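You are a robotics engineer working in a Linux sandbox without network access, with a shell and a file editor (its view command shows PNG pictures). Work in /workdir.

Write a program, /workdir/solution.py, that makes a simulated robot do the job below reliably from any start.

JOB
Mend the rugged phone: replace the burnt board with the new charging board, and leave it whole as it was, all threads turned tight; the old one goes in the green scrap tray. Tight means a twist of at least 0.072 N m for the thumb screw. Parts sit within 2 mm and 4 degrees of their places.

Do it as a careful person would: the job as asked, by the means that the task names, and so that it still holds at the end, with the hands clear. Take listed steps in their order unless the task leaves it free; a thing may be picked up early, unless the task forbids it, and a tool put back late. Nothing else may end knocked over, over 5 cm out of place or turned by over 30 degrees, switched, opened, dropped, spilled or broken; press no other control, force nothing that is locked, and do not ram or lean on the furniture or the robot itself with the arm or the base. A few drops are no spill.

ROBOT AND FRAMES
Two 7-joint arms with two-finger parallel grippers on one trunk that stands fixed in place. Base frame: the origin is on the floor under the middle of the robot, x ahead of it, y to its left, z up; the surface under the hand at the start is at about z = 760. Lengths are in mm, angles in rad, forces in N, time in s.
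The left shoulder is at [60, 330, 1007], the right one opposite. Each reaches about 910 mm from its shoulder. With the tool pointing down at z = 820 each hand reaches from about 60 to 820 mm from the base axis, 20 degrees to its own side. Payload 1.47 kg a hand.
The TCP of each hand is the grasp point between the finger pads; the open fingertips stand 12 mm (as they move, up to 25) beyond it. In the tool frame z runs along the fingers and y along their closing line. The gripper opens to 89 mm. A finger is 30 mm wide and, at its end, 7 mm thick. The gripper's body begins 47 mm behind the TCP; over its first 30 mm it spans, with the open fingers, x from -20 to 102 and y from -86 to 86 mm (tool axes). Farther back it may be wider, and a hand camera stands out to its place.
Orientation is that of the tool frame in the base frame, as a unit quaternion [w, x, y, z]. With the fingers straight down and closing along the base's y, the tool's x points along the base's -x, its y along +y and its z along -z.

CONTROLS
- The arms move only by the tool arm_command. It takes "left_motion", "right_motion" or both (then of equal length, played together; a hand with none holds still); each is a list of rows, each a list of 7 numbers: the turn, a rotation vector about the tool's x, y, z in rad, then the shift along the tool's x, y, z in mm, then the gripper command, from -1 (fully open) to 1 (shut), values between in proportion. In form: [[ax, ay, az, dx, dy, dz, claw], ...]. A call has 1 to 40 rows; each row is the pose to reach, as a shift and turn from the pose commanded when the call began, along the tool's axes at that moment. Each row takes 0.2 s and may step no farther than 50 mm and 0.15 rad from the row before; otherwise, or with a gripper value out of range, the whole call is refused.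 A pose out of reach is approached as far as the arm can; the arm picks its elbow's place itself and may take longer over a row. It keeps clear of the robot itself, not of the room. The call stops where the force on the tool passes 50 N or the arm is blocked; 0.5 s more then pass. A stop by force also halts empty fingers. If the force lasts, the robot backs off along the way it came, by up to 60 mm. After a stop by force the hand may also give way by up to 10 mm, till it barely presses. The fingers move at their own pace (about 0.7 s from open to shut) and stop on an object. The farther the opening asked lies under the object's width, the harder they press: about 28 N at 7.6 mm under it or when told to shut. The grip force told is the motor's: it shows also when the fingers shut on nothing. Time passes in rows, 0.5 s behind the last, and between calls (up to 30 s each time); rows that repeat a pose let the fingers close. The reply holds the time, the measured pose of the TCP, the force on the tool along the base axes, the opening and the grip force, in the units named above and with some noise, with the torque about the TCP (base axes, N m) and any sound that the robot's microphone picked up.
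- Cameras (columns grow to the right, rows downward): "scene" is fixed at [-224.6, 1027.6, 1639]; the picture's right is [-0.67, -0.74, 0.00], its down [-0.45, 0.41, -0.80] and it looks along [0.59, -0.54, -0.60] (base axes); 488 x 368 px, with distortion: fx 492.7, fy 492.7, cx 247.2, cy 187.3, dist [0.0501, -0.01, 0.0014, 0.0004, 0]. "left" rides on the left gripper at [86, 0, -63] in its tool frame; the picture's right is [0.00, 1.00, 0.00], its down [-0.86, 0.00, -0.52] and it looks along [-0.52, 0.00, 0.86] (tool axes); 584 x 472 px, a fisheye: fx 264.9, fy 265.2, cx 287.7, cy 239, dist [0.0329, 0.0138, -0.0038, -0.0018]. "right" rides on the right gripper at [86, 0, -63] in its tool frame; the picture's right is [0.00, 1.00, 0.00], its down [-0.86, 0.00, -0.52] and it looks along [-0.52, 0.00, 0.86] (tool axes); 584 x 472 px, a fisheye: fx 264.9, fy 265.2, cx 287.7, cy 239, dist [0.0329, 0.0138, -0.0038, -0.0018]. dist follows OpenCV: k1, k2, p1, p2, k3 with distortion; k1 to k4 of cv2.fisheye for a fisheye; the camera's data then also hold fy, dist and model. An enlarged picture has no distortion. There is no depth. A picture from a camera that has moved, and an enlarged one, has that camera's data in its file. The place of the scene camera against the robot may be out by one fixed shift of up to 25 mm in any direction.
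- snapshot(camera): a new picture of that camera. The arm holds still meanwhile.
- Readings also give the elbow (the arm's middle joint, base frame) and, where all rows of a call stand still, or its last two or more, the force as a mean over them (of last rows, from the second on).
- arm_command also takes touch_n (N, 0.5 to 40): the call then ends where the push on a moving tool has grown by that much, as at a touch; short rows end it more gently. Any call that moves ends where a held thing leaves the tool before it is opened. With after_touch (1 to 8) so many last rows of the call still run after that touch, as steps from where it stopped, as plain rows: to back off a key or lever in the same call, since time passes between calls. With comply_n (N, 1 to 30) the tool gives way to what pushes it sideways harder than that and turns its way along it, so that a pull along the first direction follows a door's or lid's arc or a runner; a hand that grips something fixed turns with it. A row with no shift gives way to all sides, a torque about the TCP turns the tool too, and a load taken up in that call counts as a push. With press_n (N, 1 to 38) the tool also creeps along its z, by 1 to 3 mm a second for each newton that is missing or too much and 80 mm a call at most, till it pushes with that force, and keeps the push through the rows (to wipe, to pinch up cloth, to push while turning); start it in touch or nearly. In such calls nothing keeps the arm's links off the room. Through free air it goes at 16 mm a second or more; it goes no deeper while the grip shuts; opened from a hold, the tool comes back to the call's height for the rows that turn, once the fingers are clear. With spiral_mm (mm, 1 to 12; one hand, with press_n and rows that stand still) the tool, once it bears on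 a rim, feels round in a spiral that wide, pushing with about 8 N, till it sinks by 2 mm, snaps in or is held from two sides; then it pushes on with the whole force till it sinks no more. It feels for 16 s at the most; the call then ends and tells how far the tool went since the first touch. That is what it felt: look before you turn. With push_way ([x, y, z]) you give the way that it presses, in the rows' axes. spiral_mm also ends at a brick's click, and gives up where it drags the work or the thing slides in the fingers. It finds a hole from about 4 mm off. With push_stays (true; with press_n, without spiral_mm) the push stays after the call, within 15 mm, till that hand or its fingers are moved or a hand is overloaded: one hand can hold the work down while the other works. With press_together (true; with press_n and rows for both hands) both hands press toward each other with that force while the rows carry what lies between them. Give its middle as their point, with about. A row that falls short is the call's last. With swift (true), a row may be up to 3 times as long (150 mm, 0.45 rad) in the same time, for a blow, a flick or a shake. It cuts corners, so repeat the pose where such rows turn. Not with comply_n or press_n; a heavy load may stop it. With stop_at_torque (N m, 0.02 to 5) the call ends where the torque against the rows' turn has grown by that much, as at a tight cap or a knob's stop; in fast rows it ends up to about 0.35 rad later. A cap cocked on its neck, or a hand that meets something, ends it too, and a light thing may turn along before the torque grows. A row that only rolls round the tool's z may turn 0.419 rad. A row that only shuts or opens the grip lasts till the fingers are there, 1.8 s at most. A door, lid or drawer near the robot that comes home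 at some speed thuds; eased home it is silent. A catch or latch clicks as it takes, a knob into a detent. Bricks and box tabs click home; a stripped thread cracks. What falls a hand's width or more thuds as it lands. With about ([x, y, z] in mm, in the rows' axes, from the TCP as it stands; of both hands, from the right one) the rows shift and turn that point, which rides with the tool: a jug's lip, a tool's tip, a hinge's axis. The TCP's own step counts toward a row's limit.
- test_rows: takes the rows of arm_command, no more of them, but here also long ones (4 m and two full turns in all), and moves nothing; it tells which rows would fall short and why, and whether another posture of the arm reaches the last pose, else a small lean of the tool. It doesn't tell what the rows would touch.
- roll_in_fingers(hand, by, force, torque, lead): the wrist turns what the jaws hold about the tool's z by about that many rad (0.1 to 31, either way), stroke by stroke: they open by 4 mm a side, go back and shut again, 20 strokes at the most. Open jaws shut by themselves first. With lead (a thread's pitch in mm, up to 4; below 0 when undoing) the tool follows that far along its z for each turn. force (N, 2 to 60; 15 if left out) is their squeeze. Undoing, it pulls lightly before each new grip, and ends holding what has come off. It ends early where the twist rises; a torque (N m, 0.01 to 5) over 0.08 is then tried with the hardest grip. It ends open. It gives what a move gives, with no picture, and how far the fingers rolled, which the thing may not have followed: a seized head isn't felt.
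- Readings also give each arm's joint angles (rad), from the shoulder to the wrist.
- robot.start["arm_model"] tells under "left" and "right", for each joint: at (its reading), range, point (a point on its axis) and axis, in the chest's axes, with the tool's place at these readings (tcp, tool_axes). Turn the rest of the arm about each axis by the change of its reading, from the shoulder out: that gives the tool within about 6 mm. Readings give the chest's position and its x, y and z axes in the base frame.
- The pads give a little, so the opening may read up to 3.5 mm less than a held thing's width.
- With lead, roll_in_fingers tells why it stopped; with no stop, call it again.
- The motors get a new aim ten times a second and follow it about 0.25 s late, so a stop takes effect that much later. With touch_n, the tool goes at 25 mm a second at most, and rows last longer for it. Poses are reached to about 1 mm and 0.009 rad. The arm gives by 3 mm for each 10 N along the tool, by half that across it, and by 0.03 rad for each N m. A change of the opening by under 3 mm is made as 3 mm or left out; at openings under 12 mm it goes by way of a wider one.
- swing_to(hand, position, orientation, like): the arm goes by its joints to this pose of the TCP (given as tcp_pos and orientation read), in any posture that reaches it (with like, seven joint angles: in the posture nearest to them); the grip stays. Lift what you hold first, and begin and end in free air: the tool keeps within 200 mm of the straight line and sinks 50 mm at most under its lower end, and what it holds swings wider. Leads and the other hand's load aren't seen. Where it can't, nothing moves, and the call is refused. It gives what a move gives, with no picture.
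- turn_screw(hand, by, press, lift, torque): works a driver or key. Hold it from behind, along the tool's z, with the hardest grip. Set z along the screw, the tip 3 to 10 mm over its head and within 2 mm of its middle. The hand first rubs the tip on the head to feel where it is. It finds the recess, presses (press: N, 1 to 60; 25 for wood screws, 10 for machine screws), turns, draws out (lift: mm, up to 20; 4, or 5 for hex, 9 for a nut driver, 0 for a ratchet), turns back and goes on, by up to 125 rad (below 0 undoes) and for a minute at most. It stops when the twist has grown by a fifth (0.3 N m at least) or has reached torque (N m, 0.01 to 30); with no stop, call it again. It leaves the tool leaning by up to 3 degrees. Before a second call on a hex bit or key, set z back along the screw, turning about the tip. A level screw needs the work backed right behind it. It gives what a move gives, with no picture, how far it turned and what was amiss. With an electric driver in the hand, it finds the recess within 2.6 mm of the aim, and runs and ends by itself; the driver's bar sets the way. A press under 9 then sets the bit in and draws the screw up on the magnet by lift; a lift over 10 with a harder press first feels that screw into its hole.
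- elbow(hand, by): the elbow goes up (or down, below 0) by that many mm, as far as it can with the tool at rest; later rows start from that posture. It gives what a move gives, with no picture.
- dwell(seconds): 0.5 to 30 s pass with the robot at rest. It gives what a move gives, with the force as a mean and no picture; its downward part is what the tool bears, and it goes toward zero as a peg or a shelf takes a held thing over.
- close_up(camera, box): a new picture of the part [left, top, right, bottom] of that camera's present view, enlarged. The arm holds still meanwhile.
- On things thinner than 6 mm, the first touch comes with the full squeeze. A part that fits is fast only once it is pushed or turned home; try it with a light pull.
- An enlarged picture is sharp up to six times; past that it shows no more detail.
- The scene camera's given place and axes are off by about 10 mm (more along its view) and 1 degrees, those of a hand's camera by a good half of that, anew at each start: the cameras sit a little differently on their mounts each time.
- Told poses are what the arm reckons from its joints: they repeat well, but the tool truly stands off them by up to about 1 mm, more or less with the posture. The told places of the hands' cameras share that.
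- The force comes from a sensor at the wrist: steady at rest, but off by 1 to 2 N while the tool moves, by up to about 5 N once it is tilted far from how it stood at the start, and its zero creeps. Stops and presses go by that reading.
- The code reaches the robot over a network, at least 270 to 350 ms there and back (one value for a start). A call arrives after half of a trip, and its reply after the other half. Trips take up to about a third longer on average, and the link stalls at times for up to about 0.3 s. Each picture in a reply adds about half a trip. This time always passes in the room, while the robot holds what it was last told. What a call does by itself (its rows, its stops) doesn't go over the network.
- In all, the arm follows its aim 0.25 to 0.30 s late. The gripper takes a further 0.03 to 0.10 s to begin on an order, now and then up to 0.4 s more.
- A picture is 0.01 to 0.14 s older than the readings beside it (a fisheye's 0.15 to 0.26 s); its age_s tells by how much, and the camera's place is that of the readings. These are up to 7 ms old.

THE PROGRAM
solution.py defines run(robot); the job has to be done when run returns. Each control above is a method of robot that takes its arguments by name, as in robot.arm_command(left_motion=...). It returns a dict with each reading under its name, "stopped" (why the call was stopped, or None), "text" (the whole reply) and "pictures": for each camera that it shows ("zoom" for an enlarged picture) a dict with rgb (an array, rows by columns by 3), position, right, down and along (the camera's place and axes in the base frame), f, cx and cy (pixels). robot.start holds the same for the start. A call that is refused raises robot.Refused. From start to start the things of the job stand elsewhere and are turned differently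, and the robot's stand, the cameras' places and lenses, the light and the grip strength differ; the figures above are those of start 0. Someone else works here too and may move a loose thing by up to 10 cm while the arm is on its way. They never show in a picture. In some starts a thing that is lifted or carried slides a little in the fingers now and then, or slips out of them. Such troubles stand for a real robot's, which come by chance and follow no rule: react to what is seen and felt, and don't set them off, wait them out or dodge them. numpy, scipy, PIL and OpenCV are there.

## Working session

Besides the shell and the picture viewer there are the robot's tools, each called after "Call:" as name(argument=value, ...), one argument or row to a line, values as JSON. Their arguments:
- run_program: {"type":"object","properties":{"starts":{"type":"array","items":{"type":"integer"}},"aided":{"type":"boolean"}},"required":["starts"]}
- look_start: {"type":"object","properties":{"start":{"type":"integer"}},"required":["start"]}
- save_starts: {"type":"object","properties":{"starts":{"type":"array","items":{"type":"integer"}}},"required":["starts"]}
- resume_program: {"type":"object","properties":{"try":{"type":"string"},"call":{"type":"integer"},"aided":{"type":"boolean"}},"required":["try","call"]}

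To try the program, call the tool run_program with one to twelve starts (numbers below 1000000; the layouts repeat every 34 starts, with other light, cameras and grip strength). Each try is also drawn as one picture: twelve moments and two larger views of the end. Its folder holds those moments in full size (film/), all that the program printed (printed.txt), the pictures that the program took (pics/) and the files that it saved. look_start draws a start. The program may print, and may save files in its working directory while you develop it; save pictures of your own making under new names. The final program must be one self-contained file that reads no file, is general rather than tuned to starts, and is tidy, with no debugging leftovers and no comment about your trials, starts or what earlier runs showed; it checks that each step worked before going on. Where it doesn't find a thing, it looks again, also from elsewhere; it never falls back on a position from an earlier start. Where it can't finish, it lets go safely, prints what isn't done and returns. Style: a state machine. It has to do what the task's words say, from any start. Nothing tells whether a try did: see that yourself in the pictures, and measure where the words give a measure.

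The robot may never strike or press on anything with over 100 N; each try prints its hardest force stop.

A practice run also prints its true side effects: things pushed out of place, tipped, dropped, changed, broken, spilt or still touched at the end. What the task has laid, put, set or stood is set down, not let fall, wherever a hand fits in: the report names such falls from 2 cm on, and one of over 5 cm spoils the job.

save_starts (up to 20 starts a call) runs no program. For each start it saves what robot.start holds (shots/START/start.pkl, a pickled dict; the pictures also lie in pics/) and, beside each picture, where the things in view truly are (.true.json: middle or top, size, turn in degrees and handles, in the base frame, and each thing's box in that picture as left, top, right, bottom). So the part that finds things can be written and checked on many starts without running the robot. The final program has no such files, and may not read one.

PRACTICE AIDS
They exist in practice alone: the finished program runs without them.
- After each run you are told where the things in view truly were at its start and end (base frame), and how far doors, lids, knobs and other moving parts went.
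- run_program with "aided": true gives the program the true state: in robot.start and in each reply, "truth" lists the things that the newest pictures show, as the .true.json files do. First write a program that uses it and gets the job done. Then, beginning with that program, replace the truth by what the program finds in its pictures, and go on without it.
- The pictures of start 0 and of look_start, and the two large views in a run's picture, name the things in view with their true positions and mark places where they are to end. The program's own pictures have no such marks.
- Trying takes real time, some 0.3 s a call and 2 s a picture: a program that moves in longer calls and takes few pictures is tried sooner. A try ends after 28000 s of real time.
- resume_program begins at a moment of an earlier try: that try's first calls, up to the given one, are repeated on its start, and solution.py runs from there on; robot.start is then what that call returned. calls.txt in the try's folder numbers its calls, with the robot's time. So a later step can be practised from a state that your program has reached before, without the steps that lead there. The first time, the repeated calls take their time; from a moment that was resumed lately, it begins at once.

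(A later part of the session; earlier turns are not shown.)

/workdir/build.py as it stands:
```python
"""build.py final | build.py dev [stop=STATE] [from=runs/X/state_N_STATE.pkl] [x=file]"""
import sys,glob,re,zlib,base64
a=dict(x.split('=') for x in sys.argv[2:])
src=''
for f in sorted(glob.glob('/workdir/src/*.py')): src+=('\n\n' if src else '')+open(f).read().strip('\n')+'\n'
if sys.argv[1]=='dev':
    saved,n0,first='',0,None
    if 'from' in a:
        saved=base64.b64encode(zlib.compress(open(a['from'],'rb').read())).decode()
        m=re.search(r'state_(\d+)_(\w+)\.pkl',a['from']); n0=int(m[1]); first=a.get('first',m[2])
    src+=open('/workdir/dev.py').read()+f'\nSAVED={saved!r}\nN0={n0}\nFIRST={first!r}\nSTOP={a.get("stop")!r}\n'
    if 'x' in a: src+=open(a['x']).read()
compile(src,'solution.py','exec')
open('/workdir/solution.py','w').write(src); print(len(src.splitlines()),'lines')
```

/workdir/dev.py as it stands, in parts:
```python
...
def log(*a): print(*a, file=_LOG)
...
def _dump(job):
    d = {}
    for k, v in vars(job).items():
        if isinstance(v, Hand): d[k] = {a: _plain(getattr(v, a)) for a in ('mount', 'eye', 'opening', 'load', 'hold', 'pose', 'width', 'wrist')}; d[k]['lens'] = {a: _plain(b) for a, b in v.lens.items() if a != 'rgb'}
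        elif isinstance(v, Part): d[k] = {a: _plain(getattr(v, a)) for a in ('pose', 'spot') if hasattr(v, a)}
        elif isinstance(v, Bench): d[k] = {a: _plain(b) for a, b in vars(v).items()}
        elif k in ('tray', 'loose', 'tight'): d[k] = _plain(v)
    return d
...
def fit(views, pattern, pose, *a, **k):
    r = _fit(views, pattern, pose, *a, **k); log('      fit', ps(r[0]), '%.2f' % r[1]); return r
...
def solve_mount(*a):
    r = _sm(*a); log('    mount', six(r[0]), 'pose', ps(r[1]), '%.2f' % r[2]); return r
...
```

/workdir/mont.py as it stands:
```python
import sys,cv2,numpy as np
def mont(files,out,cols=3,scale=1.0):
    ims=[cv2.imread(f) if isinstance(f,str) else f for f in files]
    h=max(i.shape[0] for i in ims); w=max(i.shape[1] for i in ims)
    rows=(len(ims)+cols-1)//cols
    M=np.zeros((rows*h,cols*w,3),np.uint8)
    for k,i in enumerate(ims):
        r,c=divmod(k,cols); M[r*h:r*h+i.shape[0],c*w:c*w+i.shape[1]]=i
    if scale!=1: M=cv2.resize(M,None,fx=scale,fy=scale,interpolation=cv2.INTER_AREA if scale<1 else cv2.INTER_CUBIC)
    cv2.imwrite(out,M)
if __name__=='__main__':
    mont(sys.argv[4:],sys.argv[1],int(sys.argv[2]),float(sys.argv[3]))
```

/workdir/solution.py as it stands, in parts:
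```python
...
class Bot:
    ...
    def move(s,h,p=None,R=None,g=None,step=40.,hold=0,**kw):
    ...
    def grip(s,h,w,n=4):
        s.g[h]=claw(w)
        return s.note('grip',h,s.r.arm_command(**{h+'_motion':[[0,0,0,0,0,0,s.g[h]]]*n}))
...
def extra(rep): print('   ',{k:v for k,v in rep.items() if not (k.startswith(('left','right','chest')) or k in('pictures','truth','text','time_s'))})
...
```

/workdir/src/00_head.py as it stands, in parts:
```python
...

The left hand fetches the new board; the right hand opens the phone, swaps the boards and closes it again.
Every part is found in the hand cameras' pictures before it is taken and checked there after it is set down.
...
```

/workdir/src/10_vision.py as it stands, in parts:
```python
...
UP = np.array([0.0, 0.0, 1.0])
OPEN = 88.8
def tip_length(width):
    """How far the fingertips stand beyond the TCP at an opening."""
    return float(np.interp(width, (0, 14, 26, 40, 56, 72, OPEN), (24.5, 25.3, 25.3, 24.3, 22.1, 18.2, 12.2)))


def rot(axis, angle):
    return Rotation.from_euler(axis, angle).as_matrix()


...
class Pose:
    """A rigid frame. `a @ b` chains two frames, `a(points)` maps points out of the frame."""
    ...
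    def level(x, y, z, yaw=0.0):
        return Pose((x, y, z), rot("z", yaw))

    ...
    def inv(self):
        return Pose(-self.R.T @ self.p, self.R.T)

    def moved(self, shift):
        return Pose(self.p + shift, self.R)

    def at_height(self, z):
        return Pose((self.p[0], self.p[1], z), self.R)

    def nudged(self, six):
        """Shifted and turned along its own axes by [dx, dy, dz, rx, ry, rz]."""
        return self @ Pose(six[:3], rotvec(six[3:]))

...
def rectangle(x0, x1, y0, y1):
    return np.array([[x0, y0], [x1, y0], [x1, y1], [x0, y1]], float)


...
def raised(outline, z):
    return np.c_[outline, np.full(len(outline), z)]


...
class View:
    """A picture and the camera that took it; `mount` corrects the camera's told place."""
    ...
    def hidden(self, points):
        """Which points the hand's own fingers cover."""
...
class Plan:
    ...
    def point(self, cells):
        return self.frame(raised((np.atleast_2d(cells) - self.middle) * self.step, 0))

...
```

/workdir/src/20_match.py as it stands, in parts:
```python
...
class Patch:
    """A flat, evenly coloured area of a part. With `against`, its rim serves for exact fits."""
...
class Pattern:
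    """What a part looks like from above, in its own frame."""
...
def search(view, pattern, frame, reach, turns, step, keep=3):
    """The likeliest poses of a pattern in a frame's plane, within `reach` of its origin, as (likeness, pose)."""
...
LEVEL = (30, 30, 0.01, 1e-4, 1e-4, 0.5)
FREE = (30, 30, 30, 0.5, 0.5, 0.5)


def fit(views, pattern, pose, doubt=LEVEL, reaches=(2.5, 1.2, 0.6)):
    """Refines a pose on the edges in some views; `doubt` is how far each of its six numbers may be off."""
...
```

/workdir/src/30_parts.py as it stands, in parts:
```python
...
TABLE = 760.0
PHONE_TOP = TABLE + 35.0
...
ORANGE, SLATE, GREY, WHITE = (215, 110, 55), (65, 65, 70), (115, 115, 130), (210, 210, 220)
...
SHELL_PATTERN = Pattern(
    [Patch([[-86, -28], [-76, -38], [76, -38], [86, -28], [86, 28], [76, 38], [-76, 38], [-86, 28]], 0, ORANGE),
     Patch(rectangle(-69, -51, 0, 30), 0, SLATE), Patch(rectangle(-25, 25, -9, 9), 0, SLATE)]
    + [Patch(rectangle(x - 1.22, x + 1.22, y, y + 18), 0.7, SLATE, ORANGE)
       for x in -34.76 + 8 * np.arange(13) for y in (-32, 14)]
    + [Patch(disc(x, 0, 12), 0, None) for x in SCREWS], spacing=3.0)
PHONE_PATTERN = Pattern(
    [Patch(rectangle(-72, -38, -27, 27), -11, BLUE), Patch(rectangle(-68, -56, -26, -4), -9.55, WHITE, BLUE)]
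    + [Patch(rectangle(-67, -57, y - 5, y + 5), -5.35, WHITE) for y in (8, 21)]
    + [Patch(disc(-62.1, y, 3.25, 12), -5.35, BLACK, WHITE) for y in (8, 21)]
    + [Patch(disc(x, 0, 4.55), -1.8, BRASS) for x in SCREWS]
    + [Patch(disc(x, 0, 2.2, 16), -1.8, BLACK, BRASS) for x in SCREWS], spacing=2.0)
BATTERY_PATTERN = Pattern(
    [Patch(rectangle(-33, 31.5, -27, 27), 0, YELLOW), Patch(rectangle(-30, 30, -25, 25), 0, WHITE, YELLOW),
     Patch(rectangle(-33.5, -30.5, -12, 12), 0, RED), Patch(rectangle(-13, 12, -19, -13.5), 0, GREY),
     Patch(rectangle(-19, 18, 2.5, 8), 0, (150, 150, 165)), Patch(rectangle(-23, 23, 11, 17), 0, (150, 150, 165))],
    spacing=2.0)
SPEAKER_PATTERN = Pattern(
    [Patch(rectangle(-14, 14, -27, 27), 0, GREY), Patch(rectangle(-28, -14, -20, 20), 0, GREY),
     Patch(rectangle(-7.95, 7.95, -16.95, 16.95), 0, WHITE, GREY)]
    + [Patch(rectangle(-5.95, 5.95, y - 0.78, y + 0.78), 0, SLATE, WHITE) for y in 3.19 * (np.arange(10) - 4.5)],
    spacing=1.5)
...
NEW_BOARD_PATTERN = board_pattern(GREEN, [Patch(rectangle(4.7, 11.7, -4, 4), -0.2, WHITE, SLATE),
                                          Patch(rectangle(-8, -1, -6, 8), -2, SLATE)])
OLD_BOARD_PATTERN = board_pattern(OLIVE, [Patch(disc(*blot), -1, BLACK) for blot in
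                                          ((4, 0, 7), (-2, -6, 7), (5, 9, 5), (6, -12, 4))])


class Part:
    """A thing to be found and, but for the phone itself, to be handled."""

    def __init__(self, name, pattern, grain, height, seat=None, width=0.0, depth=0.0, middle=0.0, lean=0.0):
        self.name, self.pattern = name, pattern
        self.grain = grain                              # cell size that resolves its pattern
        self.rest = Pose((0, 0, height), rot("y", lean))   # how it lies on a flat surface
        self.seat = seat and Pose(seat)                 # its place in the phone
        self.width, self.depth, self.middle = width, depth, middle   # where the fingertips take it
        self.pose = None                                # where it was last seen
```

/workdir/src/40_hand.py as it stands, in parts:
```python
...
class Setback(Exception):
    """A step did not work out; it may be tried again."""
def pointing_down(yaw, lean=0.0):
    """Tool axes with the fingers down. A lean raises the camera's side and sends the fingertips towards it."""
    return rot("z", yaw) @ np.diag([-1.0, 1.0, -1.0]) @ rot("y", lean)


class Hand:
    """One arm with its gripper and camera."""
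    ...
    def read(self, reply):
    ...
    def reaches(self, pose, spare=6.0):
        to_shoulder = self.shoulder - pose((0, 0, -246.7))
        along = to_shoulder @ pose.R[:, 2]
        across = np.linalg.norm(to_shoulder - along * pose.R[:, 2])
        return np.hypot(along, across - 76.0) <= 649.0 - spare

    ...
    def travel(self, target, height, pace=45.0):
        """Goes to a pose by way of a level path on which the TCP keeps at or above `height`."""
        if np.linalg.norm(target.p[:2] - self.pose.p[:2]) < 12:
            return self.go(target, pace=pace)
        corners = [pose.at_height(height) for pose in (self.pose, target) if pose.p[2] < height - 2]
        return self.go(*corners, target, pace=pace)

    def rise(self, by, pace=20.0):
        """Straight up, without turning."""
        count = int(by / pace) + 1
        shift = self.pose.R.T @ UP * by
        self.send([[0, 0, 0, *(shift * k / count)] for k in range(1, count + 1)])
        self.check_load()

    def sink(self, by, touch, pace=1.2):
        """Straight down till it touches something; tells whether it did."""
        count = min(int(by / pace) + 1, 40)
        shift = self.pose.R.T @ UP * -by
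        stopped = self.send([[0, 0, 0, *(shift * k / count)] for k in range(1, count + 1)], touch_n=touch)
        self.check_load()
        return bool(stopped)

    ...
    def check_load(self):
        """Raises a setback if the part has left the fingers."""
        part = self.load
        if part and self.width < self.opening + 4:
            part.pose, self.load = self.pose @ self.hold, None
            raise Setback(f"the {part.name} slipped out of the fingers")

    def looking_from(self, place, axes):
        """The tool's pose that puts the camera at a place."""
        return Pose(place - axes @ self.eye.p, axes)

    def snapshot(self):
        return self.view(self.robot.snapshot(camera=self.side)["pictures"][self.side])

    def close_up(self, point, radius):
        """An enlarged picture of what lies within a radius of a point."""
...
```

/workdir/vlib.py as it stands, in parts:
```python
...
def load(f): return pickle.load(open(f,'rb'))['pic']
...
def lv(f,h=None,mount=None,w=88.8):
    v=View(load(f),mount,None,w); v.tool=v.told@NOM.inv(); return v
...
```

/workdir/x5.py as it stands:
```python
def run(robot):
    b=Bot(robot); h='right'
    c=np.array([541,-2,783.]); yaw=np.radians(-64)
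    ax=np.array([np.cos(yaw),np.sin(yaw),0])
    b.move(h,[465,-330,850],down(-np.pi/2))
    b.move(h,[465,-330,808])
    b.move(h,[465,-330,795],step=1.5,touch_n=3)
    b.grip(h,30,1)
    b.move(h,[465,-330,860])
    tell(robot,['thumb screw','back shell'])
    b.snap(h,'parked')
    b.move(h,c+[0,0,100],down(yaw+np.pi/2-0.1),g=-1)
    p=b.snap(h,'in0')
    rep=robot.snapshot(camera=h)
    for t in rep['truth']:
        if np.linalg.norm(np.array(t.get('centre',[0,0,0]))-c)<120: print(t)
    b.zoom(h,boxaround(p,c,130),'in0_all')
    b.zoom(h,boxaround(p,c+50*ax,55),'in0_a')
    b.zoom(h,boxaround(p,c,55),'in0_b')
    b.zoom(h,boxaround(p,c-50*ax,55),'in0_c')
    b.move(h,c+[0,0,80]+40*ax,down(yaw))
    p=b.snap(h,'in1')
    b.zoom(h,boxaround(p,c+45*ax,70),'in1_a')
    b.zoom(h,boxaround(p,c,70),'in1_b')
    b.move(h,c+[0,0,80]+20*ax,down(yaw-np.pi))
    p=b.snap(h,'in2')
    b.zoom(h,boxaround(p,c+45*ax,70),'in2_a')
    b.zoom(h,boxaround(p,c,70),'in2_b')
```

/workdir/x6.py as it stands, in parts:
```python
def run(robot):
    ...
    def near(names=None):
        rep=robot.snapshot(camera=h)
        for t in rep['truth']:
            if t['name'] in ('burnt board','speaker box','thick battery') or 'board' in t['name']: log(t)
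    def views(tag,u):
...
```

View /workdir/v/a.png

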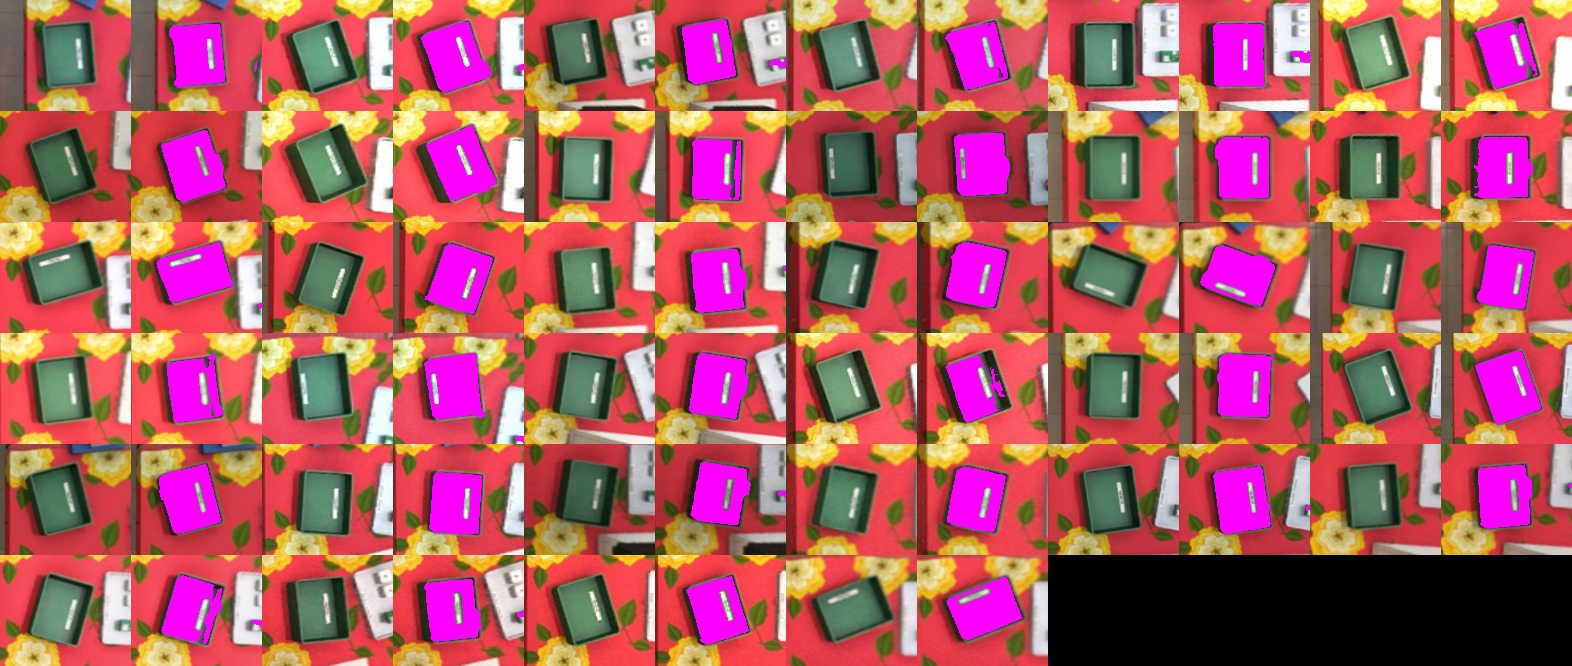

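```bash
cd /workdir && cat > src/50_bench.py <<'E'
# ---------------------------------------------------------------- the bench

TRAY_RIM, TRAY_FLOOR, TRAY_ROOM = TABLE + 24.0, TABLE + 4.0, np.array([58.0, 43.0])


def find_tray(view, around, reach):
    """The scrap tray's pose at the height of its rim, long side along x, or None."""
    plan = view.plan(Pose((*around[:2], TRAY_RIM)), reach + 85, reach + 85, 2.0)
    r, g, b = np.moveaxis(cv2.GaussianBlur(plan.rgb, (0, 0), 1) + 3, 2, 0)
    green = plan.seen & (g > r) & (g > b) & (r + b < 1.58 * g) & (b > 0.42 * g)
    green = ndimage.binary_opening(ndimage.binary_fill_holes(ndimage.binary_closing(green)), iterations=3)
    labels, count = ndimage.label(green)
    for label in range(1, count + 1):
        cells = np.argwhere(labels == label)[:, ::-1].astype(np.float32)
        middle, (a, b), angle = cv2.minAreaRect(cells)
        if 105 < 2 * max(a, b) < 155 and 78 < 2 * min(a, b) < 120 and len(cells) > 0.6 * a * b:
            return Pose(plan.point(middle)[0], rot("z", np.radians(angle + (0 if a > b else 90))))
    return None


class Bench:
    """A map of the table top. A place counts as bare where it looks the same from different viewpoints."""

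    STEP = 4.0

    def __init__(self, views, phone):
        self.origin = np.array([phone.p[0], -170.0, TABLE])
        plans = [view.plan(Pose(self.origin), 280, 480, self.STEP) for view in views]
        self.points = plans[0].points
        flat = self.points.reshape(-1, 3)
        seen = [plan.seen & ~view.hidden(flat).reshape(plan.seen.shape)
                & (np.linalg.norm(self.points - view.camera.p, axis=2) < 1.9 * (view.camera.p[2] - TABLE))
                for view, plan in zip(views, plans)]
        shades = [np.log(cv2.GaussianBlur(plan.rgb, (0, 0), 0.7) + 25) for plan in plans]
        unlike = np.full(seen[0].shape, -1.0)
        for a, b in combinations(range(len(views)), 2):
            both = seen[a] & seen[b]
            weight = both[..., None].astype(np.float32)
            difference = (shades[a] - shades[b]) * weight
            difference -= cv2.GaussianBlur(difference, (0, 0), 6) / (cv2.GaussianBlur(weight, (0, 0), 6)[..., None] + 1e-6)
            unlike = np.where(both, np.maximum(unlike, np.abs(difference).max(2)), unlike)
        self.unlike = unlike
        self.raised = ndimage.binary_opening(unlike > 0.16)
        self.bare = (unlike >= 0) & ~ndimage.binary_fill_holes(ndimage.binary_closing(self.raised, iterations=3))
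        self.bare &= self.points[..., 0] > self.front_edge(shades, seen, phone)

    def front_edge(self, shades, seen, phone):
        """The x of the table's front edge: the strongest long line between the robot and the phone."""
        steps = np.concatenate([np.linalg.norm(np.gradient(shade, axis=1), axis=2)[known.any(1)]
                                * known[known.any(1)] for shade, known in zip(shades, seen)])
        xs = self.points[0, :, 0]
        return xs[np.argmax(np.where(xs < phone.p[0] - 50, np.percentile(steps, 40, axis=0), 0))]

    def covered(self, pose, half):
        """The cells under a rectangle."""
        return (np.abs(pose.level_frame().inv()(self.points)[..., :2]) < half).all(2)

    def spots(self, half, taken, near):
        """Bare places for a rectangle that lies along the table's axes, the roomy and near ones first."""
        free = self.bare.copy()
        for pose, size in taken:
            free &= ~self.covered(pose, size)
        cells = 2 * np.ceil(np.array(half[::-1]) / self.STEP).astype(int) + 1
        room = ndimage.distance_transform_edt(ndimage.minimum_filter(free, cells, mode="constant")) * self.STEP
        places = self.points[room > 0]
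        cost = np.linalg.norm(places[:, :2] - near[:2], axis=1) - 6 * np.minimum(room[room > 0], 24)
        return places[np.argsort(cost)]

    def crosses_clutter(self, start, end, radius, known):
        """Whether something of unknown height stands within a radius of a straight path."""
        clutter = self.raised.copy()
        for pose, size in known:
            clutter &= ~self.covered(pose, np.add(size, 45))
        path = np.linspace(start[:2], end[:2], 25)
        return bool((np.linalg.norm(self.points[clutter][:, None, :2] - path, axis=2) < radius).any())
E
python3 - <<'E'
s=open('/workdir/src/10_vision.py').read()
s=s.replace('''    def nudged(self, six):''','''    def level_frame(self):
        return Pose.level(*self.p, self.yaw)

    def nudged(self, six):''')
open('/workdir/src/10_vision.py','w').write(s)
s=open('/workdir/src/30_parts.py').read()
s=s[:s.index('class Part:')]+'''class Part:
    """A thing to be found and, but for the phone itself, to be handled."""

    def __init__(self, name, pattern, grain, size, height, seat=(0, 0, 0), grip=(0, 0, 0), slack=10.0, lean=0.0):
        self.name, self.pattern = name, pattern
        self.grain = grain                                  # a cell size that resolves its pattern
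        self.size, self.height = np.array(size), height     # half its length and width; its whole height
        self.rest = Pose((0, 0, height), rot("y", 0))       # how it lies on a flat surface
        if lean:
            self.rest = Pose((0, 0, 8.8), rot("y", lean))
        self.seat = Pose(seat)                              # its place in the phone
        self.middle, self.width, self.depth = grip          # where along x, across what and how deep it is taken
        self.slack = slack                                  # how much wider the fingers open round it
        self.pose = None                                    # where it was last seen

    def grasp(self):
        """The tool's pose in the part's frame."""
        return Pose((self.middle, 0, tip_length(self.width) - self.depth), pointing_down(0))

    def side_grasp(self, lean):
        """A board taken across its narrow width, by a hand that may lean to reach farther."""
        axes = pointing_down(-np.pi / 2, lean)
        corner = np.array([0, -min(15, 2 / np.tan(lean + 1e-3)), -5.4 - 4 * np.sin(lean)])
        return Pose(corner - axes @ (-15, 0, tip_length(2 * self.size[0])), axes)
'''
open('/workdir/src/30_parts.py','w').write(s)
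E
cat > src/60_job.py <<'E'
# ---------------------------------------------------------------- the job

class State(Enum):
    SURVEY = "finding the phone, the new board and the scrap tray"
    CALIBRATE = "calibrating the hand cameras"
    FETCH_BOARD = "fetching the new board"
    UNSCREW = "undoing the thumb screws"
    SHELL_OFF = "taking off the back shell"
    BATTERY_OUT = "taking out the battery"
    SPEAKER_OUT = "taking out the speaker"
    SCRAP_BOARD = "putting the burnt board in the scrap tray"
    BOARD_IN = "fitting the new board"
    SPEAKER_IN = "fitting the speaker"
    BATTERY_IN = "fitting the battery"
    SHELL_ON = "fitting the back shell"
    TIGHTEN = "tightening the thumb screws"
    DONE = "done"


ALL_ROUND = np.radians(np.arange(0, 360, 9))
NEARLY = np.radians(np.arange(-12, 13, 3))
OUTLOOKS = ((620, 20, 1100), (620, -170, 1100), (620, -360, 1100))
FROM_ABOVE = pointing_down(np.pi, 0.44)
CLEAR = PHONE_TOP + 75.0     # a TCP height at which empty fingers pass over everything low on the bench
ALONG_TABLE = -np.pi / 2


class Repair:
    """The state machine. Each state is a method that returns the next state or raises a setback."""

    ATTEMPTS = 5

    def __init__(self, robot):
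        self.robot = robot
        self.left, self.right = Hand(robot, "left"), Hand(robot, "right")
        self.phone = Part("phone", PHONE_PATTERN, 0.9, (105, 56), 35.0)
        self.shell = Part("back shell", SHELL_PATTERN, 1.5, (86, 38), 14.0, grip=(0, 16, -2.7), slack=14)
        self.battery = Part("battery", BATTERY_PATTERN, 1.0, (34, 27), 9.2, (4.1, 0, -2.0), (-3, 54, 7.2))
        self.speaker = Part("speaker", SPEAKER_PATTERN, 0.5, (30, 27), 12.0, (56, 0, -2.1), (0, 54, 4.8), lean=0.21)
        self.old_board, self.new_board = (
            Part(name, pattern, 0.6, (12, 24), 6.0, (56, 0, -8.2), (0, 48, 3.3), slack=7)
            for name, pattern in (("burnt board", OLD_BOARD_PATTERN), ("new board", NEW_BOARD_PATTERN)))
        self.parts = (self.shell, self.battery, self.speaker, self.old_board, self.new_board)
        self.tray = self.spare_tray = self.bench = None
        self.overviews, self.sightings = [], []
        self.loose, self.tight = [], []

    def run(self, state=State.SURVEY):
        setbacks = Counter()
        while state is not State.DONE:
            try:
                state = self.step(state)
            except (Setback, self.robot.Refused) as trouble:
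                print(f"While {state.value}: {trouble}")
                setbacks[state] += 1
                if setbacks[state] == self.ATTEMPTS:
                    break
        self.withdraw()
        left_over = [later.value for later in list(State)[list(State).index(state):-1]]
        print("Not done: " + "; ".join(left_over) if left_over else "The phone is mended.")

    def step(self, state):
        for hand in (self.left, self.right):
            if hand.load:
                self.park(hand)
        return getattr(self, state.name.lower())()

    def withdraw(self):
        """Sets down whatever is held and takes both hands clear."""
        for hand in (self.left, self.right):
            for action in (self.park, self.retire):
                try:
                    if hand.load or action == self.retire:
                        action(hand)
                except (Setback, self.robot.Refused) as trouble:
                    print(f"While withdrawing: {trouble}")

    # ------------------------------------------------------------ states

    def survey(self):
        hand = self.right
        self.retire(self.left)
        self.overviews, self.sightings = [], []
        for outlook in OUTLOOKS:
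            hand.travel(hand.looking_from(np.array(outlook), FROM_ABOVE), CLEAR)
            view = hand.snapshot()
            self.overviews.append(view)
            for _, guess in search(view, SHELL_PATTERN, Pose((*outlook[:2], PHONE_TOP)), 260, ALL_ROUND, 3.0, keep=1):
                self.sight_shell(hand, guess, self.sightings)
            self.tray = self.tray or find_tray(view, outlook, 330)
        if not self.sightings or not self.tray:
            raise Setback("the phone or the scrap tray is not in sight")
        found = [search(view, SPARE_PATTERN, Pose((720, 100, TABLE + 17)), 300, ALL_ROUND, 2.0)[0]
                 for view in self.overviews[:2]]
        self.new_board.pose = max(found, key=lambda match: match[0])[1]
        self.shell.pose = self.sightings[-1][1].at_height(PHONE_TOP).level_frame()
        return State.CALIBRATE

    def calibrate(self):
        """Works out how the cameras truly sit from several views of the shell."""
        hand, shell = self.right, self.shell
        inward = np.append(hand.shoulder[:2] - shell.pose.p[:2], 0)
        over = shell.pose.p + 20 * inward / np.linalg.norm(inward) + 85 * UP
        sightings = list(self.sightings)
        for yaw in (-1.57, 0.0):
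            hand.travel(Pose(over, pointing_down(yaw)), CLEAR)
            self.sight_shell(hand, shell.pose, sightings)
        if len(sightings) < len(self.sightings) + 2:
            return State.SURVEY
        hand.mount, shell.pose, miss = solve_mount(sightings, SHELL_PATTERN, shell.pose, LEVEL)
        if miss > 0.45:
            hand.mount = Pose()
            return State.SURVEY
        self.phone.pose = shell.pose
        views = [View(view.picture, hand.mount, view.tool) for view in self.overviews]
        self.bench = Bench(views, self.phone.pose)
        self.retire(hand)

        hand, sightings = self.left, []
        bearing = np.arctan2(*(shell.pose.p - hand.shoulder)[1::-1])
        for lean in np.radians(np.arange(0, 70, 5)):
            axes = pointing_down(np.pi + bearing + 0.35, lean)
            outlook = hand.looking_from(shell.pose.p - 280 * (axes @ hand.eye.R[:, 2]), axes)
            if hand.reaches(outlook, 15):
                break
        hand.go(Pose((380, 120, 1000), outlook.R), outlook)
        self.sight_shell(hand, shell.pose, sightings)
        if not sightings:
            self.retire(hand)
            return State.SURVEY
        hand.mount = solve_mount(sightings, SHELL_PATTERN, shell.pose, FIXED)[0]
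        return State.FETCH_BOARD

    def fetch_board(self):
        """The spare tray is beyond the right hand's reach, so the left one brings the board over."""
        self.retire(self.right)
        self.pick(self.left, self.new_board)
        self.spare_tray = self.spare_tray or self.new_board.pose @ Pose((36, 0, 0))
        self.park(self.left)
        self.retire(self.left)
        return State.UNSCREW

    # ------------------------------------------------------------ seeing

    def sight_shell(self, hand, guess, sightings):
        view = hand.close_up(guess.p, 95)
        pose = self.match([view], self.shell, guess, 30, np.r_[NEARLY, NEARLY + np.pi], FREE)
        if pose and abs(pose.p[2] - PHONE_TOP) < 25 and pose.tilt < 0.08:
            sightings.append((view, pose))

    def match(self, views, part, frame, reach, turns, doubt):
        """The part's pose near a frame as the views show it, or None."""
        guesses = search(views[0], part.pattern, frame, reach, turns, part.grain, keep=2)
        fits = [fit(views, part.pattern, guess, doubt, part.grain * np.array([2, 1.3, 0.8, 0.5]))
                for likeness, guess in guesses if likeness > max(0.45, 0.85 * guesses[0][0])]
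        pose, agreement = max(fits, key=lambda result: result[1], default=(None, 0))
        return pose if agreement > 0.7 else None

    def measure(self, hand, part, expected, doubt=FREE, reach=8.0):
        view = hand.close_up(expected.p, part.pattern.radius + reach)
        return self.match([view], part, expected, reach, NEARLY, doubt)

    def hunt(self, hand, part, reach):
        """Looks round the place where a part was last seen, from where the hand is."""
        frame = Pose(part.pose.p if part is self.phone else (*part.pose.p[:2], TABLE + part.height + 8))
        view = hand.close_up(frame.p, reach + part.pattern.radius)
        others = [other.pose.p for other in self.parts if other is not part and other.pose]
        for _, guess in search(view, part.pattern, frame, reach, ALL_ROUND, max(2 * part.grain, reach / 130), keep=4):
            if part.size[0] < 20 and any(np.linalg.norm(guess.p - other) < 15 for other in others):
                continue
            view = hand.close_up(guess.p, part.pattern.radius + 12)
            pose = self.match([view], part, guess, 12, np.r_[NEARLY, NEARLY + np.pi], FREE)
            if pose and pose.tilt < 0.6:
                return pose
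        return None

    def locate(self, hand, part):
        """Takes the hand over a part and measures it. If it is gone, searches from farther and farther off."""
        for back in (0, 110, 210, None):
            if back is None:
                self.search_bench(hand, part)
            elif back:
                hand.go(self.backed_off(hand, part, back))
                pose = self.hunt(hand, part, back + 20)
                if not pose:
                    continue
                part.pose = pose
            hand.opening = self.opening_for(hand, part)
            hand.travel(self.backed_off(hand, part, 0), CLEAR)
            pose = self.measure(hand, part, part.pose) or self.hunt(hand, part, 45)
            if pose:
                part.pose = pose
                return
        raise Setback(f"the {part.name} is not in sight")

    def search_bench(self, hand, part):
        """Searches for a part with the right hand's camera from each outlook over the bench."""
        self.retire(self.left)
        last = part.pose
        for outlook in OUTLOOKS:
            self.right.travel(self.right.looking_from(np.array(outlook), FROM_ABOVE), CLEAR)
            for ahead in (-70, 130):
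                part.pose = Pose((outlook[0] + ahead, outlook[1] + (120 if outlook[1] > 0 else 0), last.p[2]))
                part.pose = self.hunt(self.right, part, 170)
                if part.pose:
                    if hand is self.left:
                        self.retire(self.right)
                    return
        part.pose = last
        raise Setback(f"the {part.name} is nowhere in sight")

    # ------------------------------------------------------------ handling

    def retire(self, hand):
        """Takes a hand up and back to its own side."""
        rest = Pose((320, 400 * hand.sign, 1040), pointing_down(hand.sign * np.pi / 2))
        if np.linalg.norm(hand.pose.p - rest.p) < 10:
            return
        if hand.pose.p[2] < CLEAR:
            hand.rise(CLEAR - hand.pose.p[2], pace=40)
        hand.opening = hand.opening if hand.load else OPEN
        hand.go(Pose((min(hand.pose.p[0], 380), hand.pose.p[1], 1000), hand.pose.R), rest)

    def grasp_of(self, hand, part):
        """The tool's pose for taking a part where it lies."""
        lying = part.pose
        if lying.tilt < 0.1 or abs(lying.tilt - part.rest.tilt) < 0.1:
            lying = lying.level_frame() @ Pose(R=part.rest.R if lying.tilt > 0.1 else None)
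        if hand is self.right:
            return lying @ part.grasp()
        if (lying.p - hand.shoulder) @ lying.R[:, 1] < 0:
            lying = lying @ Pose(R=rot("z", np.pi))
        for lean in np.radians(np.arange(0, 50, 2.5)):
            grasp = lying @ part.side_grasp(lean)
            if hand.reaches(grasp, 12) and hand.reaches(grasp.moved(55 * UP), 12):
                break
        return grasp

    def opening_for(self, hand, part):
        return part.width + part.slack if hand is self.right else 2 * part.size[0] + 12

    def backed_off(self, hand, part, extra):
        """A pose over a part's grasp from which the camera sees it."""
        grasp = self.grasp_of(hand, part)
        pose = grasp.moved(52 * UP).nudged([0, 0, -extra, 0, 0, 0])
        for _ in range(40):
            if hand.reaches(pose):
                break
            pose = pose.moved(0.01 * (hand.shoulder - pose.p) * (1, 1, 0))
        return pose

    def pick(self, hand, part):
        """Finds a part, takes it and lifts it a little."""
        self.locate(hand, part)
        grasp = self.grasp_of(hand, part)
        width = part.width if hand is self.right else 2 * part.size[0]
        hand.go(grasp.moved(36 * UP))
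        if not hand.move(grasp.moved(5 * UP), pace=8, touch_n=6):
            hand.move(grasp, pace=1.5, touch_n=4)
        if hand.pose.p[2] > grasp.p[2] + 2.5:
            hand.rise(40)
            raise Setback(f"the fingers met something over the {part.name}")
        hand.grip(width - 12)
        if abs(hand.width - width) > 2.5:
            hand.grip(self.opening_for(hand, part))
            hand.rise(40)
            raise Setback(f"the fingers missed the {part.name}")
        hand.load, hand.hold = part, hand.pose.inv() @ part.pose
        hand.rise(12, pace=3)

    def known_things(self, but=None):
        things = [(part.pose, part.size) for part in (self.phone, *self.parts) if part.pose and part is not but]
        return things + [(pose, size) for pose, size in ((self.tray, (65, 50)), (self.spare_tray, (75, 50))) if pose]

    def carry(self, hand, goal):
        """Carries the held part low over the bench till it hangs above a goal."""
        part = hand.load
        ceiling = PHONE_TOP + (22 if hand is self.left else 8)
        if self.bench.crosses_clutter(hand.pose.p, goal.p, part.pattern.radius + 25, self.known_things()):
            ceiling = PHONE_TOP + 45
        height = ceiling + part.height + hand.pose.p[2] - hand.pose(hand.hold.p)[2] + 4 * (part is self.shell)
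        hand.travel((goal @ hand.hold.inv()).at_height(height), height, pace=30)

    def remeasure_hold(self, hand):
        """Looks at how the part now sits in the fingers."""
        pose = self.measure(hand, hand.load, hand.pose @ hand.hold, HELD, reach=10)
        if pose:
            hand.hold = hand.pose.inv() @ pose
        return pose

    def parking_place(self, hand, part):
        """A bare place on the table where the part, held as it is, can be set down and taken again."""
        room = (max(part.size[1], part.width / 2 + part.slack / 2 + 14) + 6, max(part.size[0], 26) + 8)
        near = self.phone.pose.p if hand is self.right else (self.phone.pose.p + hand.pose.p) / 2
        for place in self.bench.spots(room, self.known_things(part), near):
            for yaw in (ALONG_TABLE, ALONG_TABLE - 0.5):
                goal = Pose.level(*place, yaw) @ part.rest
                if hand.reaches((goal @ hand.hold.inv()).moved(60 * UP), 12) and self.right.reaches(
                        (goal @ part.grasp()).moved(60 * UP), 25):
                    return goal
        raise Setback(f"there is no bare place for the {part.name}")

    def park(self, hand):
        part = hand.load
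        goal = self.parking_place(hand, part)
        self.carry(hand, goal)
        self.remeasure_hold(hand)
        self.set_down(hand, goal @ hand.hold.inv())

    def set_down(self, hand, target):
        """Lowers the held part onto the surface at a tool pose and lets go."""
        touched = hand.move(target.moved(8 * UP), pace=8, touch_n=4)
        hand.check_load()
        if not (touched or hand.sink(16, touch=3, pace=1.5)) or hand.pose.p[2] > target.p[2] + 9:
            self.bench.rule_out(hand.pose(hand.hold.p))
            hand.rise(40)
            raise Setback(f"there is no level footing for the {hand.load.name}")
        self.release(hand)

    def release(self, hand):
        part, hand.load = hand.load, None
        part.pose = hand.pose @ hand.hold
        hand.grip(self.opening_for(hand, part))
        hand.rise(52, pace=15)
E
python3 - <<'E'
s=open('/workdir/src/20_match.py').read()
s=s.replace('''FREE = (30, 30, 30, 0.5, 0.5, 0.5)
''','''FREE = (30, 30, 30, 0.5, 0.5, 0.5)
HELD = (30, 30, 30, 0.02, 0.5, 0.1)
FIXED = (0.01, 0.01, 0.01, 1e-4, 1e-4, 1e-4)
''')
open('/workdir/src/20_match.py','w').write(s)
s=open('/workdir/src/30_parts.py').read()
s=s.replace('''

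class Part:''','''SPARE_PATTERN = Pattern([Patch(rectangle(-30, 30, -36, 36), 0, WHITE), *NEW_BOARD_PATTERN.patches], spacing=3.0)


class Part:''',1).replace('''5), (6, -12, 4))])
SPARE''','''5), (6, -12, 4))])
SPARE''')
open('/workdir/src/30_parts.py','w').write(s)
s=open('/workdir/src/50_bench.py').read()
s=s.replace('''    def spots(self''','''    def rule_out(self, point):
        self.bare &= ~self.covered(Pose(point), (30, 30))

    def spots(self''')
open('/workdir/src/50_bench.py','w').write(s)
s=open('/workdir/dev.py').read()
s=s.replace("('tray', 'loose', 'tight')","('tray', 'spare_tray', 'loose', 'tight')")
open('/workdir/dev.py','w').write(s)
E
python3 build.py dev stop=UNSCREW
```

```text
1080 lines
```

Call:
run_program(
  starts=[0,21],
  aided=true,
)

```text
start 0: the program ran to its end; ended at 80 s after 33 calls; force stops 0; side effects: none; picture: runs/010_start0/film.png
truly, at the start (base frame, mm): phone holder middle [541.0, -2.0, 769.0], turned -64.0 degrees; rugged phone middle [541.0, -2.0, 783.0], turned -64.0 degrees; charging board middle [676.0, 279.0, 774.0], turned -82.0 degrees; back shell middle [541.0, -2.0, 794.0], turned -64.0 degrees; thumb screw middle [507.0, 67.0, 797.0], turned -64.0 degrees; thumb screw middle [575.0, -71.0, 797.0], turned -64.0 degrees; green scrap tray top [490.0, 213.0, 764.0], turned -95.0 degrees; scrap tray middle [490.0, 213.0, 772.0], turned -95.0 degrees; red cloth middle [609.0, -368.0, 786.0], its own corners [[618.0, -289.0, 762.0], [630.0, -373.0, 775.0], [559.0, -437.0, 760.0], [539.0, -471.0, 812.0]], 22% lying open; screw dish middle [715.0, -225.0, 767.0], turned -90.0 degrees; spare part tray middle [675.0, 243.0, 767.0], turned -82.0 degrees
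truly, at the end (base frame, mm): phone holder middle [541.0, -2.0, 769.0], turned -64.0 degrees; rugged phone middle [541.0, -2.0, 783.0], turned -64.0 degrees; charging board middle [561.0, -182.0, 763.0], turned -90.0 degrees; back shell middle [541.0, -2.0, 794.0], turned -64.0 degrees; thumb screw middle [507.0, 67.0, 797.0], turned -64.0 degrees; thumb screw middle [575.0, -71.0, 797.0], turned -64.0 degrees; green scrap tray top [490.0, 213.0, 764.0], turned -95.0 degrees; scrap tray middle [490.0, 213.0, 772.0], turned -95.0 degrees; red cloth middle [609.0, -368.0, 786.0], its own corners [[618.0, -289.0, 762.0], [630.0, -373.0, 775.0], [559.0, -437.0, 760.0], [539.0, -471.0, 812.0]], 22% lying open; rugged phone leaflet middle [631.0, 590.0, 893.0], turned -85.0 degrees
truly, parts that move: wallet flap turns from 178 (shut) to 0 (open) degrees: 0 at the start, 0 to 0 on the way, 0 at the end; temperature dial turns from 0 (shut) to 120 (open) degrees: 0 at the start, 0 to 0 on the way, 0 at the end; warming plate switch turns from -12 (shut) to 12 (open) degrees: -12 at the start, -12 to -12 on the way, -12 at the end; charger switch turns from -12 (shut) to 12 (open) degrees: -12 at the start, -12 to -12 on the way, -12 at the end; battery clip turns from 0 (shut) to 100 (open) degrees: -0 at the start, -0 to -0 on the way, -0 at the end; tweezer leg turns from 0 (shut) to 3 (open) degrees: -0 at the start, -0 to -0 on the way, -0 at the end
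The phone is mended.

start 21: the program ran to its end; ended at 83 s after 37 calls; force stops 0; side effects: none; picture: runs/010_start21/film.png
truly, at the start (base frame, mm): phone holder middle [718.0, -281.0, 769.0], turned -99.0 degrees; rugged phone middle [718.0, -281.0, 783.0], turned -99.0 degrees; charging board middle [867.0, 127.0, 774.0], turned -99.0 degrees; back shell middle [718.0, -281.0, 794.0], turned -99.0 degrees; thumb screw middle [730.0, -205.0, 797.0], turned -99.0 degrees; thumb screw middle [705.0, -358.0, 797.0], turned -99.0 degrees; green scrap tray top [652.0, 74.0, 764.0], turned -109.0 degrees; scrap tray middle [652.0, 74.0, 772.0], turned -109.0 degrees
truly, at the end (base frame, mm): phone holder middle [718.0, -281.0, 769.0], turned -99.0 degrees; rugged phone middle [718.0, -281.0, 783.0], turned -99.0 degrees; charging board middle [622.0, -146.0, 763.0], turned -90.0 degrees; back shell middle [718.0, -281.0, 794.0], turned -99.0 degrees; thumb screw middle [730.0, -205.0, 797.0], turned -99.0 degrees; thumb screw middle [705.0, -358.0, 797.0], turned -99.0 degrees; green scrap tray top [652.0, 74.0, 764.0], turned -109.0 degrees
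truly, parts that move: temperature dial turns from 0 (shut) to 120 (open) degrees: 0 at the start, 0 to 0 on the way, 0 at the end; warming plate switch turns from -12 (shut) to 12 (open) degrees: -12 at the start, -12 to -12 on the way, -12 at the end; wallet flap turns from 178 (shut) to 0 (open) degrees: 0 at the start, 0 to 0 on the way, 0 at the end; charger switch turns from -12 (shut) to 12 (open) degrees: -12 at the start, -12 to -12 on the way, -12 at the end; tweezer leg turns from 0 (shut) to 3 (open) degrees: -0 at the start, -0 to -0 on the way, -0 at the end
The phone is mended.
```

```bash
cd /workdir; cut -c1-200 runs/010_start21/log.txt; tail -3 runs/010_start21/calls.txt | cut -c1-200; cat > bench_view.py <<'E'
from vlib import *
ims=[]
for r in sys.argv[1:]:
    d=pickle.load(open(sorted(glob.glob(f'runs/{r}/state_*FETCH*'))[0],'rb'))
    m=Pose(*d['right']['mount'][1:]); ph=Pose(*d['phone']['pose'][1:])
    V=[]
    for f in sorted(glob.glob(f'runs/{r}/p*.pkl')):
        if load(f).get('model')=='fisheye' and len(V)<3: V.append(lv(f,'right',m))
    B=Bench(V,ph)
    pl=[v.plan(Pose(B.origin),280,480,4) for v in V]
    row=[(p.rgb*p.seen[...,None]).astype(np.uint8)[...,::-1] for p in pl]
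    u=np.repeat(np.clip(B.unlike*600,0,255).astype(np.uint8)[...,None],3,2); u[B.unlike<0]=(128,0,0)
    o=row[1].copy(); o[B.bare]=o[B.bare]//2+np.array([0,127,0],np.uint8); o[B.raised]=(0,0,255)
    ims.append(cv2.resize(np.hstack(row+[u,o])[::-1],None,fx=1.5,fy=1.5))
mont(ims,'v/a.png',2 if len(ims)>2 else 1)
E
python3 bench_view.py 010_start0 010_start21
```

```text
STATE SURVEY after call 0
  #1 t4 l 14r[  0.    -0.    -1.57 129.93 295.28  -7.85  -1.  ]  -> [320.2, 401.2, 1040.3] F[0.2, 0.0, 0.0] Mz 0.00 w88.8/0 j7 -1.73  
      TRUE phone holder [718.0, -281.0, 769.0] -99.0 0
      TRUE rugged phone [718.0, -281.0, 783.0] -99.0 0
      TRUE charging board [867.0, 127.0, 774.0] -99.0 0
      TRUE back shell [718.0, -281.0, 794.0] -99.0 0
      TRUE thumb screw [730.0, -205.0, 797.0] -99.0 0
      TRUE thumb screw [705.0, -358.0, 797.0] -99.0 0
  #2 t9 r 21r[  -0.45    0.14    2.5  -133.33  247.46   61.63   -1.  ]  -> [537.7, -38.9, 1021.1] F[-1.2, 1.4, 0.6] Mz -0.10 w88.8/0 j7 -0.12  
      TRUE scrap tray [652.0, 74.0, 772.0] -109.0 0
      TRUE spare part tray [856.0, 94.0, 767.0] -99.0 0
  #3 t12 r 5r[ -0.23   0.08   0.56  50.75 -30.33  34.63  -1.  ]  -> [569.3, 20.1, 1006.1] F[-0.7, 2.1, 0.9] Mz -0.12 w88.8/0 j7 0.55  
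  #4 snapshot 
  #5 close_up [32, 142, 169, 279]
      fit [613.95 312.76 793.9 ] yaw 87.33 tilt 0.46 0.00
      fit [612.5 311.  795. ] yaw 87.00 tilt 0.00 0.00
  #6 t15 r 5r[ -0.     0.     0.    -0.98 190.4    0.07  -1.  ]  -> [567.9, -169.5, 1005.6] F[-1.2, 2.4, 0.6] Mz -0.15 w88.8/0 j7 0.76  
      TRUE screw dish [865.0, -375.0, 767.0] -90.0 0
  #7 snapshot 
  #8 close_up [304, 59, 447, 202]
      fit [ 726.56 -284.1   796.06] yaw -98.61 tilt 0.55 1.00
      fit [ 726.56 -284.1   796.06] yaw -98.61 tilt 0.55 1.00
  #9 t20 r 5r[ -0.    -0.01   0.     0.58 190.8   -0.15  -1.  ]  -> [569.2, -360.3, 1005.4] F[-0.8, 2.3, 0.8] Mz -0.13 w88.8/0 j7 0.51  
  #10 snapshot 
  #11 close_up [152, 54, 304, 205]
      fit [ 724.86 -284.5   794.34] yaw -98.67 tilt 0.61 1.00
      fit [ 723.65 -292.41  794.41] yaw -98.67 tilt 0.61 0.92
STATE CALIBRATE after call 11
  #12 t30 r 15r[  0.34  -0.35  -1.55  69.47 -74.66 171.11  -1.  ]  -> [703.8, -287.8, 879.4] F[-0.4, 0.4, 0.4] Mz 0.02 w88.8/0 j7 -1.04  
  #13 close_up [174, 59, 453, 338]
      fit [ 720.16 -275.75  791.77] yaw -98.52 tilt 0.40 1.00
      fit [ 718.97 -283.66  791.71] yaw -98.52 tilt 0.40 0.92
  #14 t34 r 12r[-0.    0.01 -1.57  1.93  1.1  -0.61 -1.  ]  -> [705.1, -285.7, 880.0] F[-0.1, 0.2, 0.6] Mz 0.00 w88.8/0 j7 -2.59  
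  #15 close_up [155, 96, 420, 361]
      fit [ 711.65 -278.75  791.54] yaw -98.62 tilt 0.51 1.00
      fit [ 711.65 -278.75  791.54] yaw -98.62 tilt 0.51 1.00
    mount [-1.72  5.38 -0.39] [-0.47 -0.42  0.58] pose [ 717.64 -281.85  795.  ] yaw -99.28 tilt 0.00 0.12
  #16 t40 r 20r[   0.     -0.01    1.57  386.19 -112.12 -158.91   -1.  ]  -> [320.4, -398.6, 1040.2] F[0.0, 0.4, 0.1] Mz 0.00 w88.8/0 j7 -1.13  
  #17 t46 l 21r[   0.46    0.69   -1.11  517.02 -223.88   64.94   -1.  ]  -> [544.1, -117.5, 975.6] F[0.5, 0.0, 0.7] Mz -0.03 w88.8/0 j7 -0.06  
  #18 t47 l 4r[  0.     0.    -0.    88.62  87.04 108.53  -1.  ]  -> [638.2, -251.6, 961.0] F[0.2, -0.3, 1.0] Mz 0.00 w88.8/0 j7 0.20  
  #19 close_up [198, 157, 371, 331]
      fit [ 718.33 -277.37  797.87] yaw -98.87 tilt 0.36 1.00
      fit [ 718.33 -277.37  797.87] yaw -98.87 tilt 0.36 1.00
    mount [ 2.5  -0.58  2.97] [-0.05  0.39  0.32] pose [ 717.64 -281.85  795.  ] yaw -99.28 tilt 0.00 0.05
STATE FETCH_BOARD after call 19
  #20 t51 l 11r[   0.24   -0.26   -0.32  -40.56 -430.09  116.19    0.19]  -> [855.6, 122.7, 850.1] F[-0.1, -0.2, 0.3] Mz -0.01 w36.4/0 j7 0.04  
  #21 close_up [227, 242, 334, 349]
  #22 close_up [177, 184, 385, 393]
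  #23 close_up [217, 223, 334, 341]
      fit [866.63 127.93 776.17] yaw -98.80 tilt 2.72 1.00
      fit [866.63 127.93 776.18] yaw -98.80 tilt 2.72 1.00
  #24 t55 l 2r[-0.07  0.04  0.13 -2.01 -5.94 17.39  0.19]  -> [862.7, 128.6, 834.5] F[-0.2, -0.1, 0.4] Mz 0.00 w36.4/0 j7 -0.21  
  #25 t57 l 4r[ -0.     0.     0.   -16.92   0.11  26.54   0.19] {'touch_n': 6} -> [862.9, 128.4, 802.7] F[0.1, 0.1, 0.3] Mz -0.01 w36.4/0 j7 -0.22  
  #26 t58 l 4r[-0.   -0.    0.01 -2.8  -0.12  3.76  0.19] {'touch_n': 4} -> [862.5, 128.7, 797.5] F[0.0, 0.1, 0.4] Mz -0.02 w36.4/0 j7 -0.22  
  #27 t60 l 1r[0.   0.   0.   0.   0.   0.   0.73]  -> [862.6, 128.5, 797.9] F[0.2, -0.1, 0.5] Mz 0.00 w24.0/28 j7 -0.22  
  #28 t62 l 5r[  0.     0.     0.     6.42  -0.05 -10.14   0.73]  -> [862.6, 128.8, 809.7] F[0.1, 0.1, 0.3] Mz 0.00 w24.0/28 j7 -0.20  
      TRUE charging board [867.0, 127.0, 786.0] -99.0 0
  #29 t66 l 15r[   0.04    0.01   -0.15 -136.71  308.63 -156.7     0.73]  -> [616.9, -144.5, 868.6] F[0.0, -0.3, 0.2] Mz 0.02 w24.0/28 j7 0.45  
      TRUE charging board [621.0, -147.0, 845.0] -90.0 3
  #30 close_up [203, 239, 360, 396]
      fit [ 621.28 -146.23  847.2 ] yaw -90.15 tilt 1.11 0.93
      fit [ 621.28 -146.23  847.2 ] yaw -90.15 tilt 1.11 0.93
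  #31 t70 l 10r[  0.01   0.01   0.01 -39.51  -3.05  61.58   0.73] {'touch_n': 4} -> [617.2, -144.2, 795.2] F[0.2, 0.0, 0.2] Mz 0.01 w24.0/28 j7 0.47  
      TRUE charging board [622.0, -146.0, 772.0] -90.0 2
  #32 t72 l 11r[ 0.    0.    0.   -8.88 -0.48 13.3   0.73] {'touch_n': 3} -> [617.3, -144.2, 789.3] F[0.2, -0.1, 0.7] Mz -0.01 w24.0/28 j7 0.47 stopped in row 7 (left hand): the force on the tool chan
      TRUE charging board [622.0, -146.0, 765.0] -90.0 2
  #33 t74 l 1r[0.   0.   0.   0.   0.   0.   0.19]  -> [617.3, -144.1, 789.3] F[0.2, 0.0, 0.3] Mz 0.00 w36.0/0 j7 0.47  
      TRUE charging board [622.0, -146.0, 763.0] -90.0 0
  #34 t75 l 4r[  0.     0.     0.    28.85   1.71 -43.23   0.19]  -> [617.5, -144.7, 841.0] F[0.2, -0.1, 0.2] Mz 0.01 w36.0/0 j7 0.47  
  #35 t76 l 1r[  0.     0.     0.    16.09   0.96 -24.11   0.19]  -> [617.2, -144.4, 869.4] F[0.3, -0.1, 0.2] Mz 0.00 w36.0/0 j7 0.46  
  #36 t82 l 21r[  -0.43   -0.45    1.32 -140.97 -471.14 -310.51   -1.  ]  -> [328.8, 332.4, 1035.7] F[-0.2, 0.3, 0.2] Mz 0.00 w88.4/0 j7 -1.42  
  #37 t83 l 2r[ -0.    -0.07   0.2  -67.65  -5.98 -10.    -1.  ]  -> [322.5, 400.1, 1041.5] F[-0.3, 0.0, 0.2] Mz 0.00 w88.4/0 j7 -1.71  
STATE UNSCREW after call 37
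35 76.5 s arm_command
36 81.5 s arm_command
37 82.7 s arm_command
```

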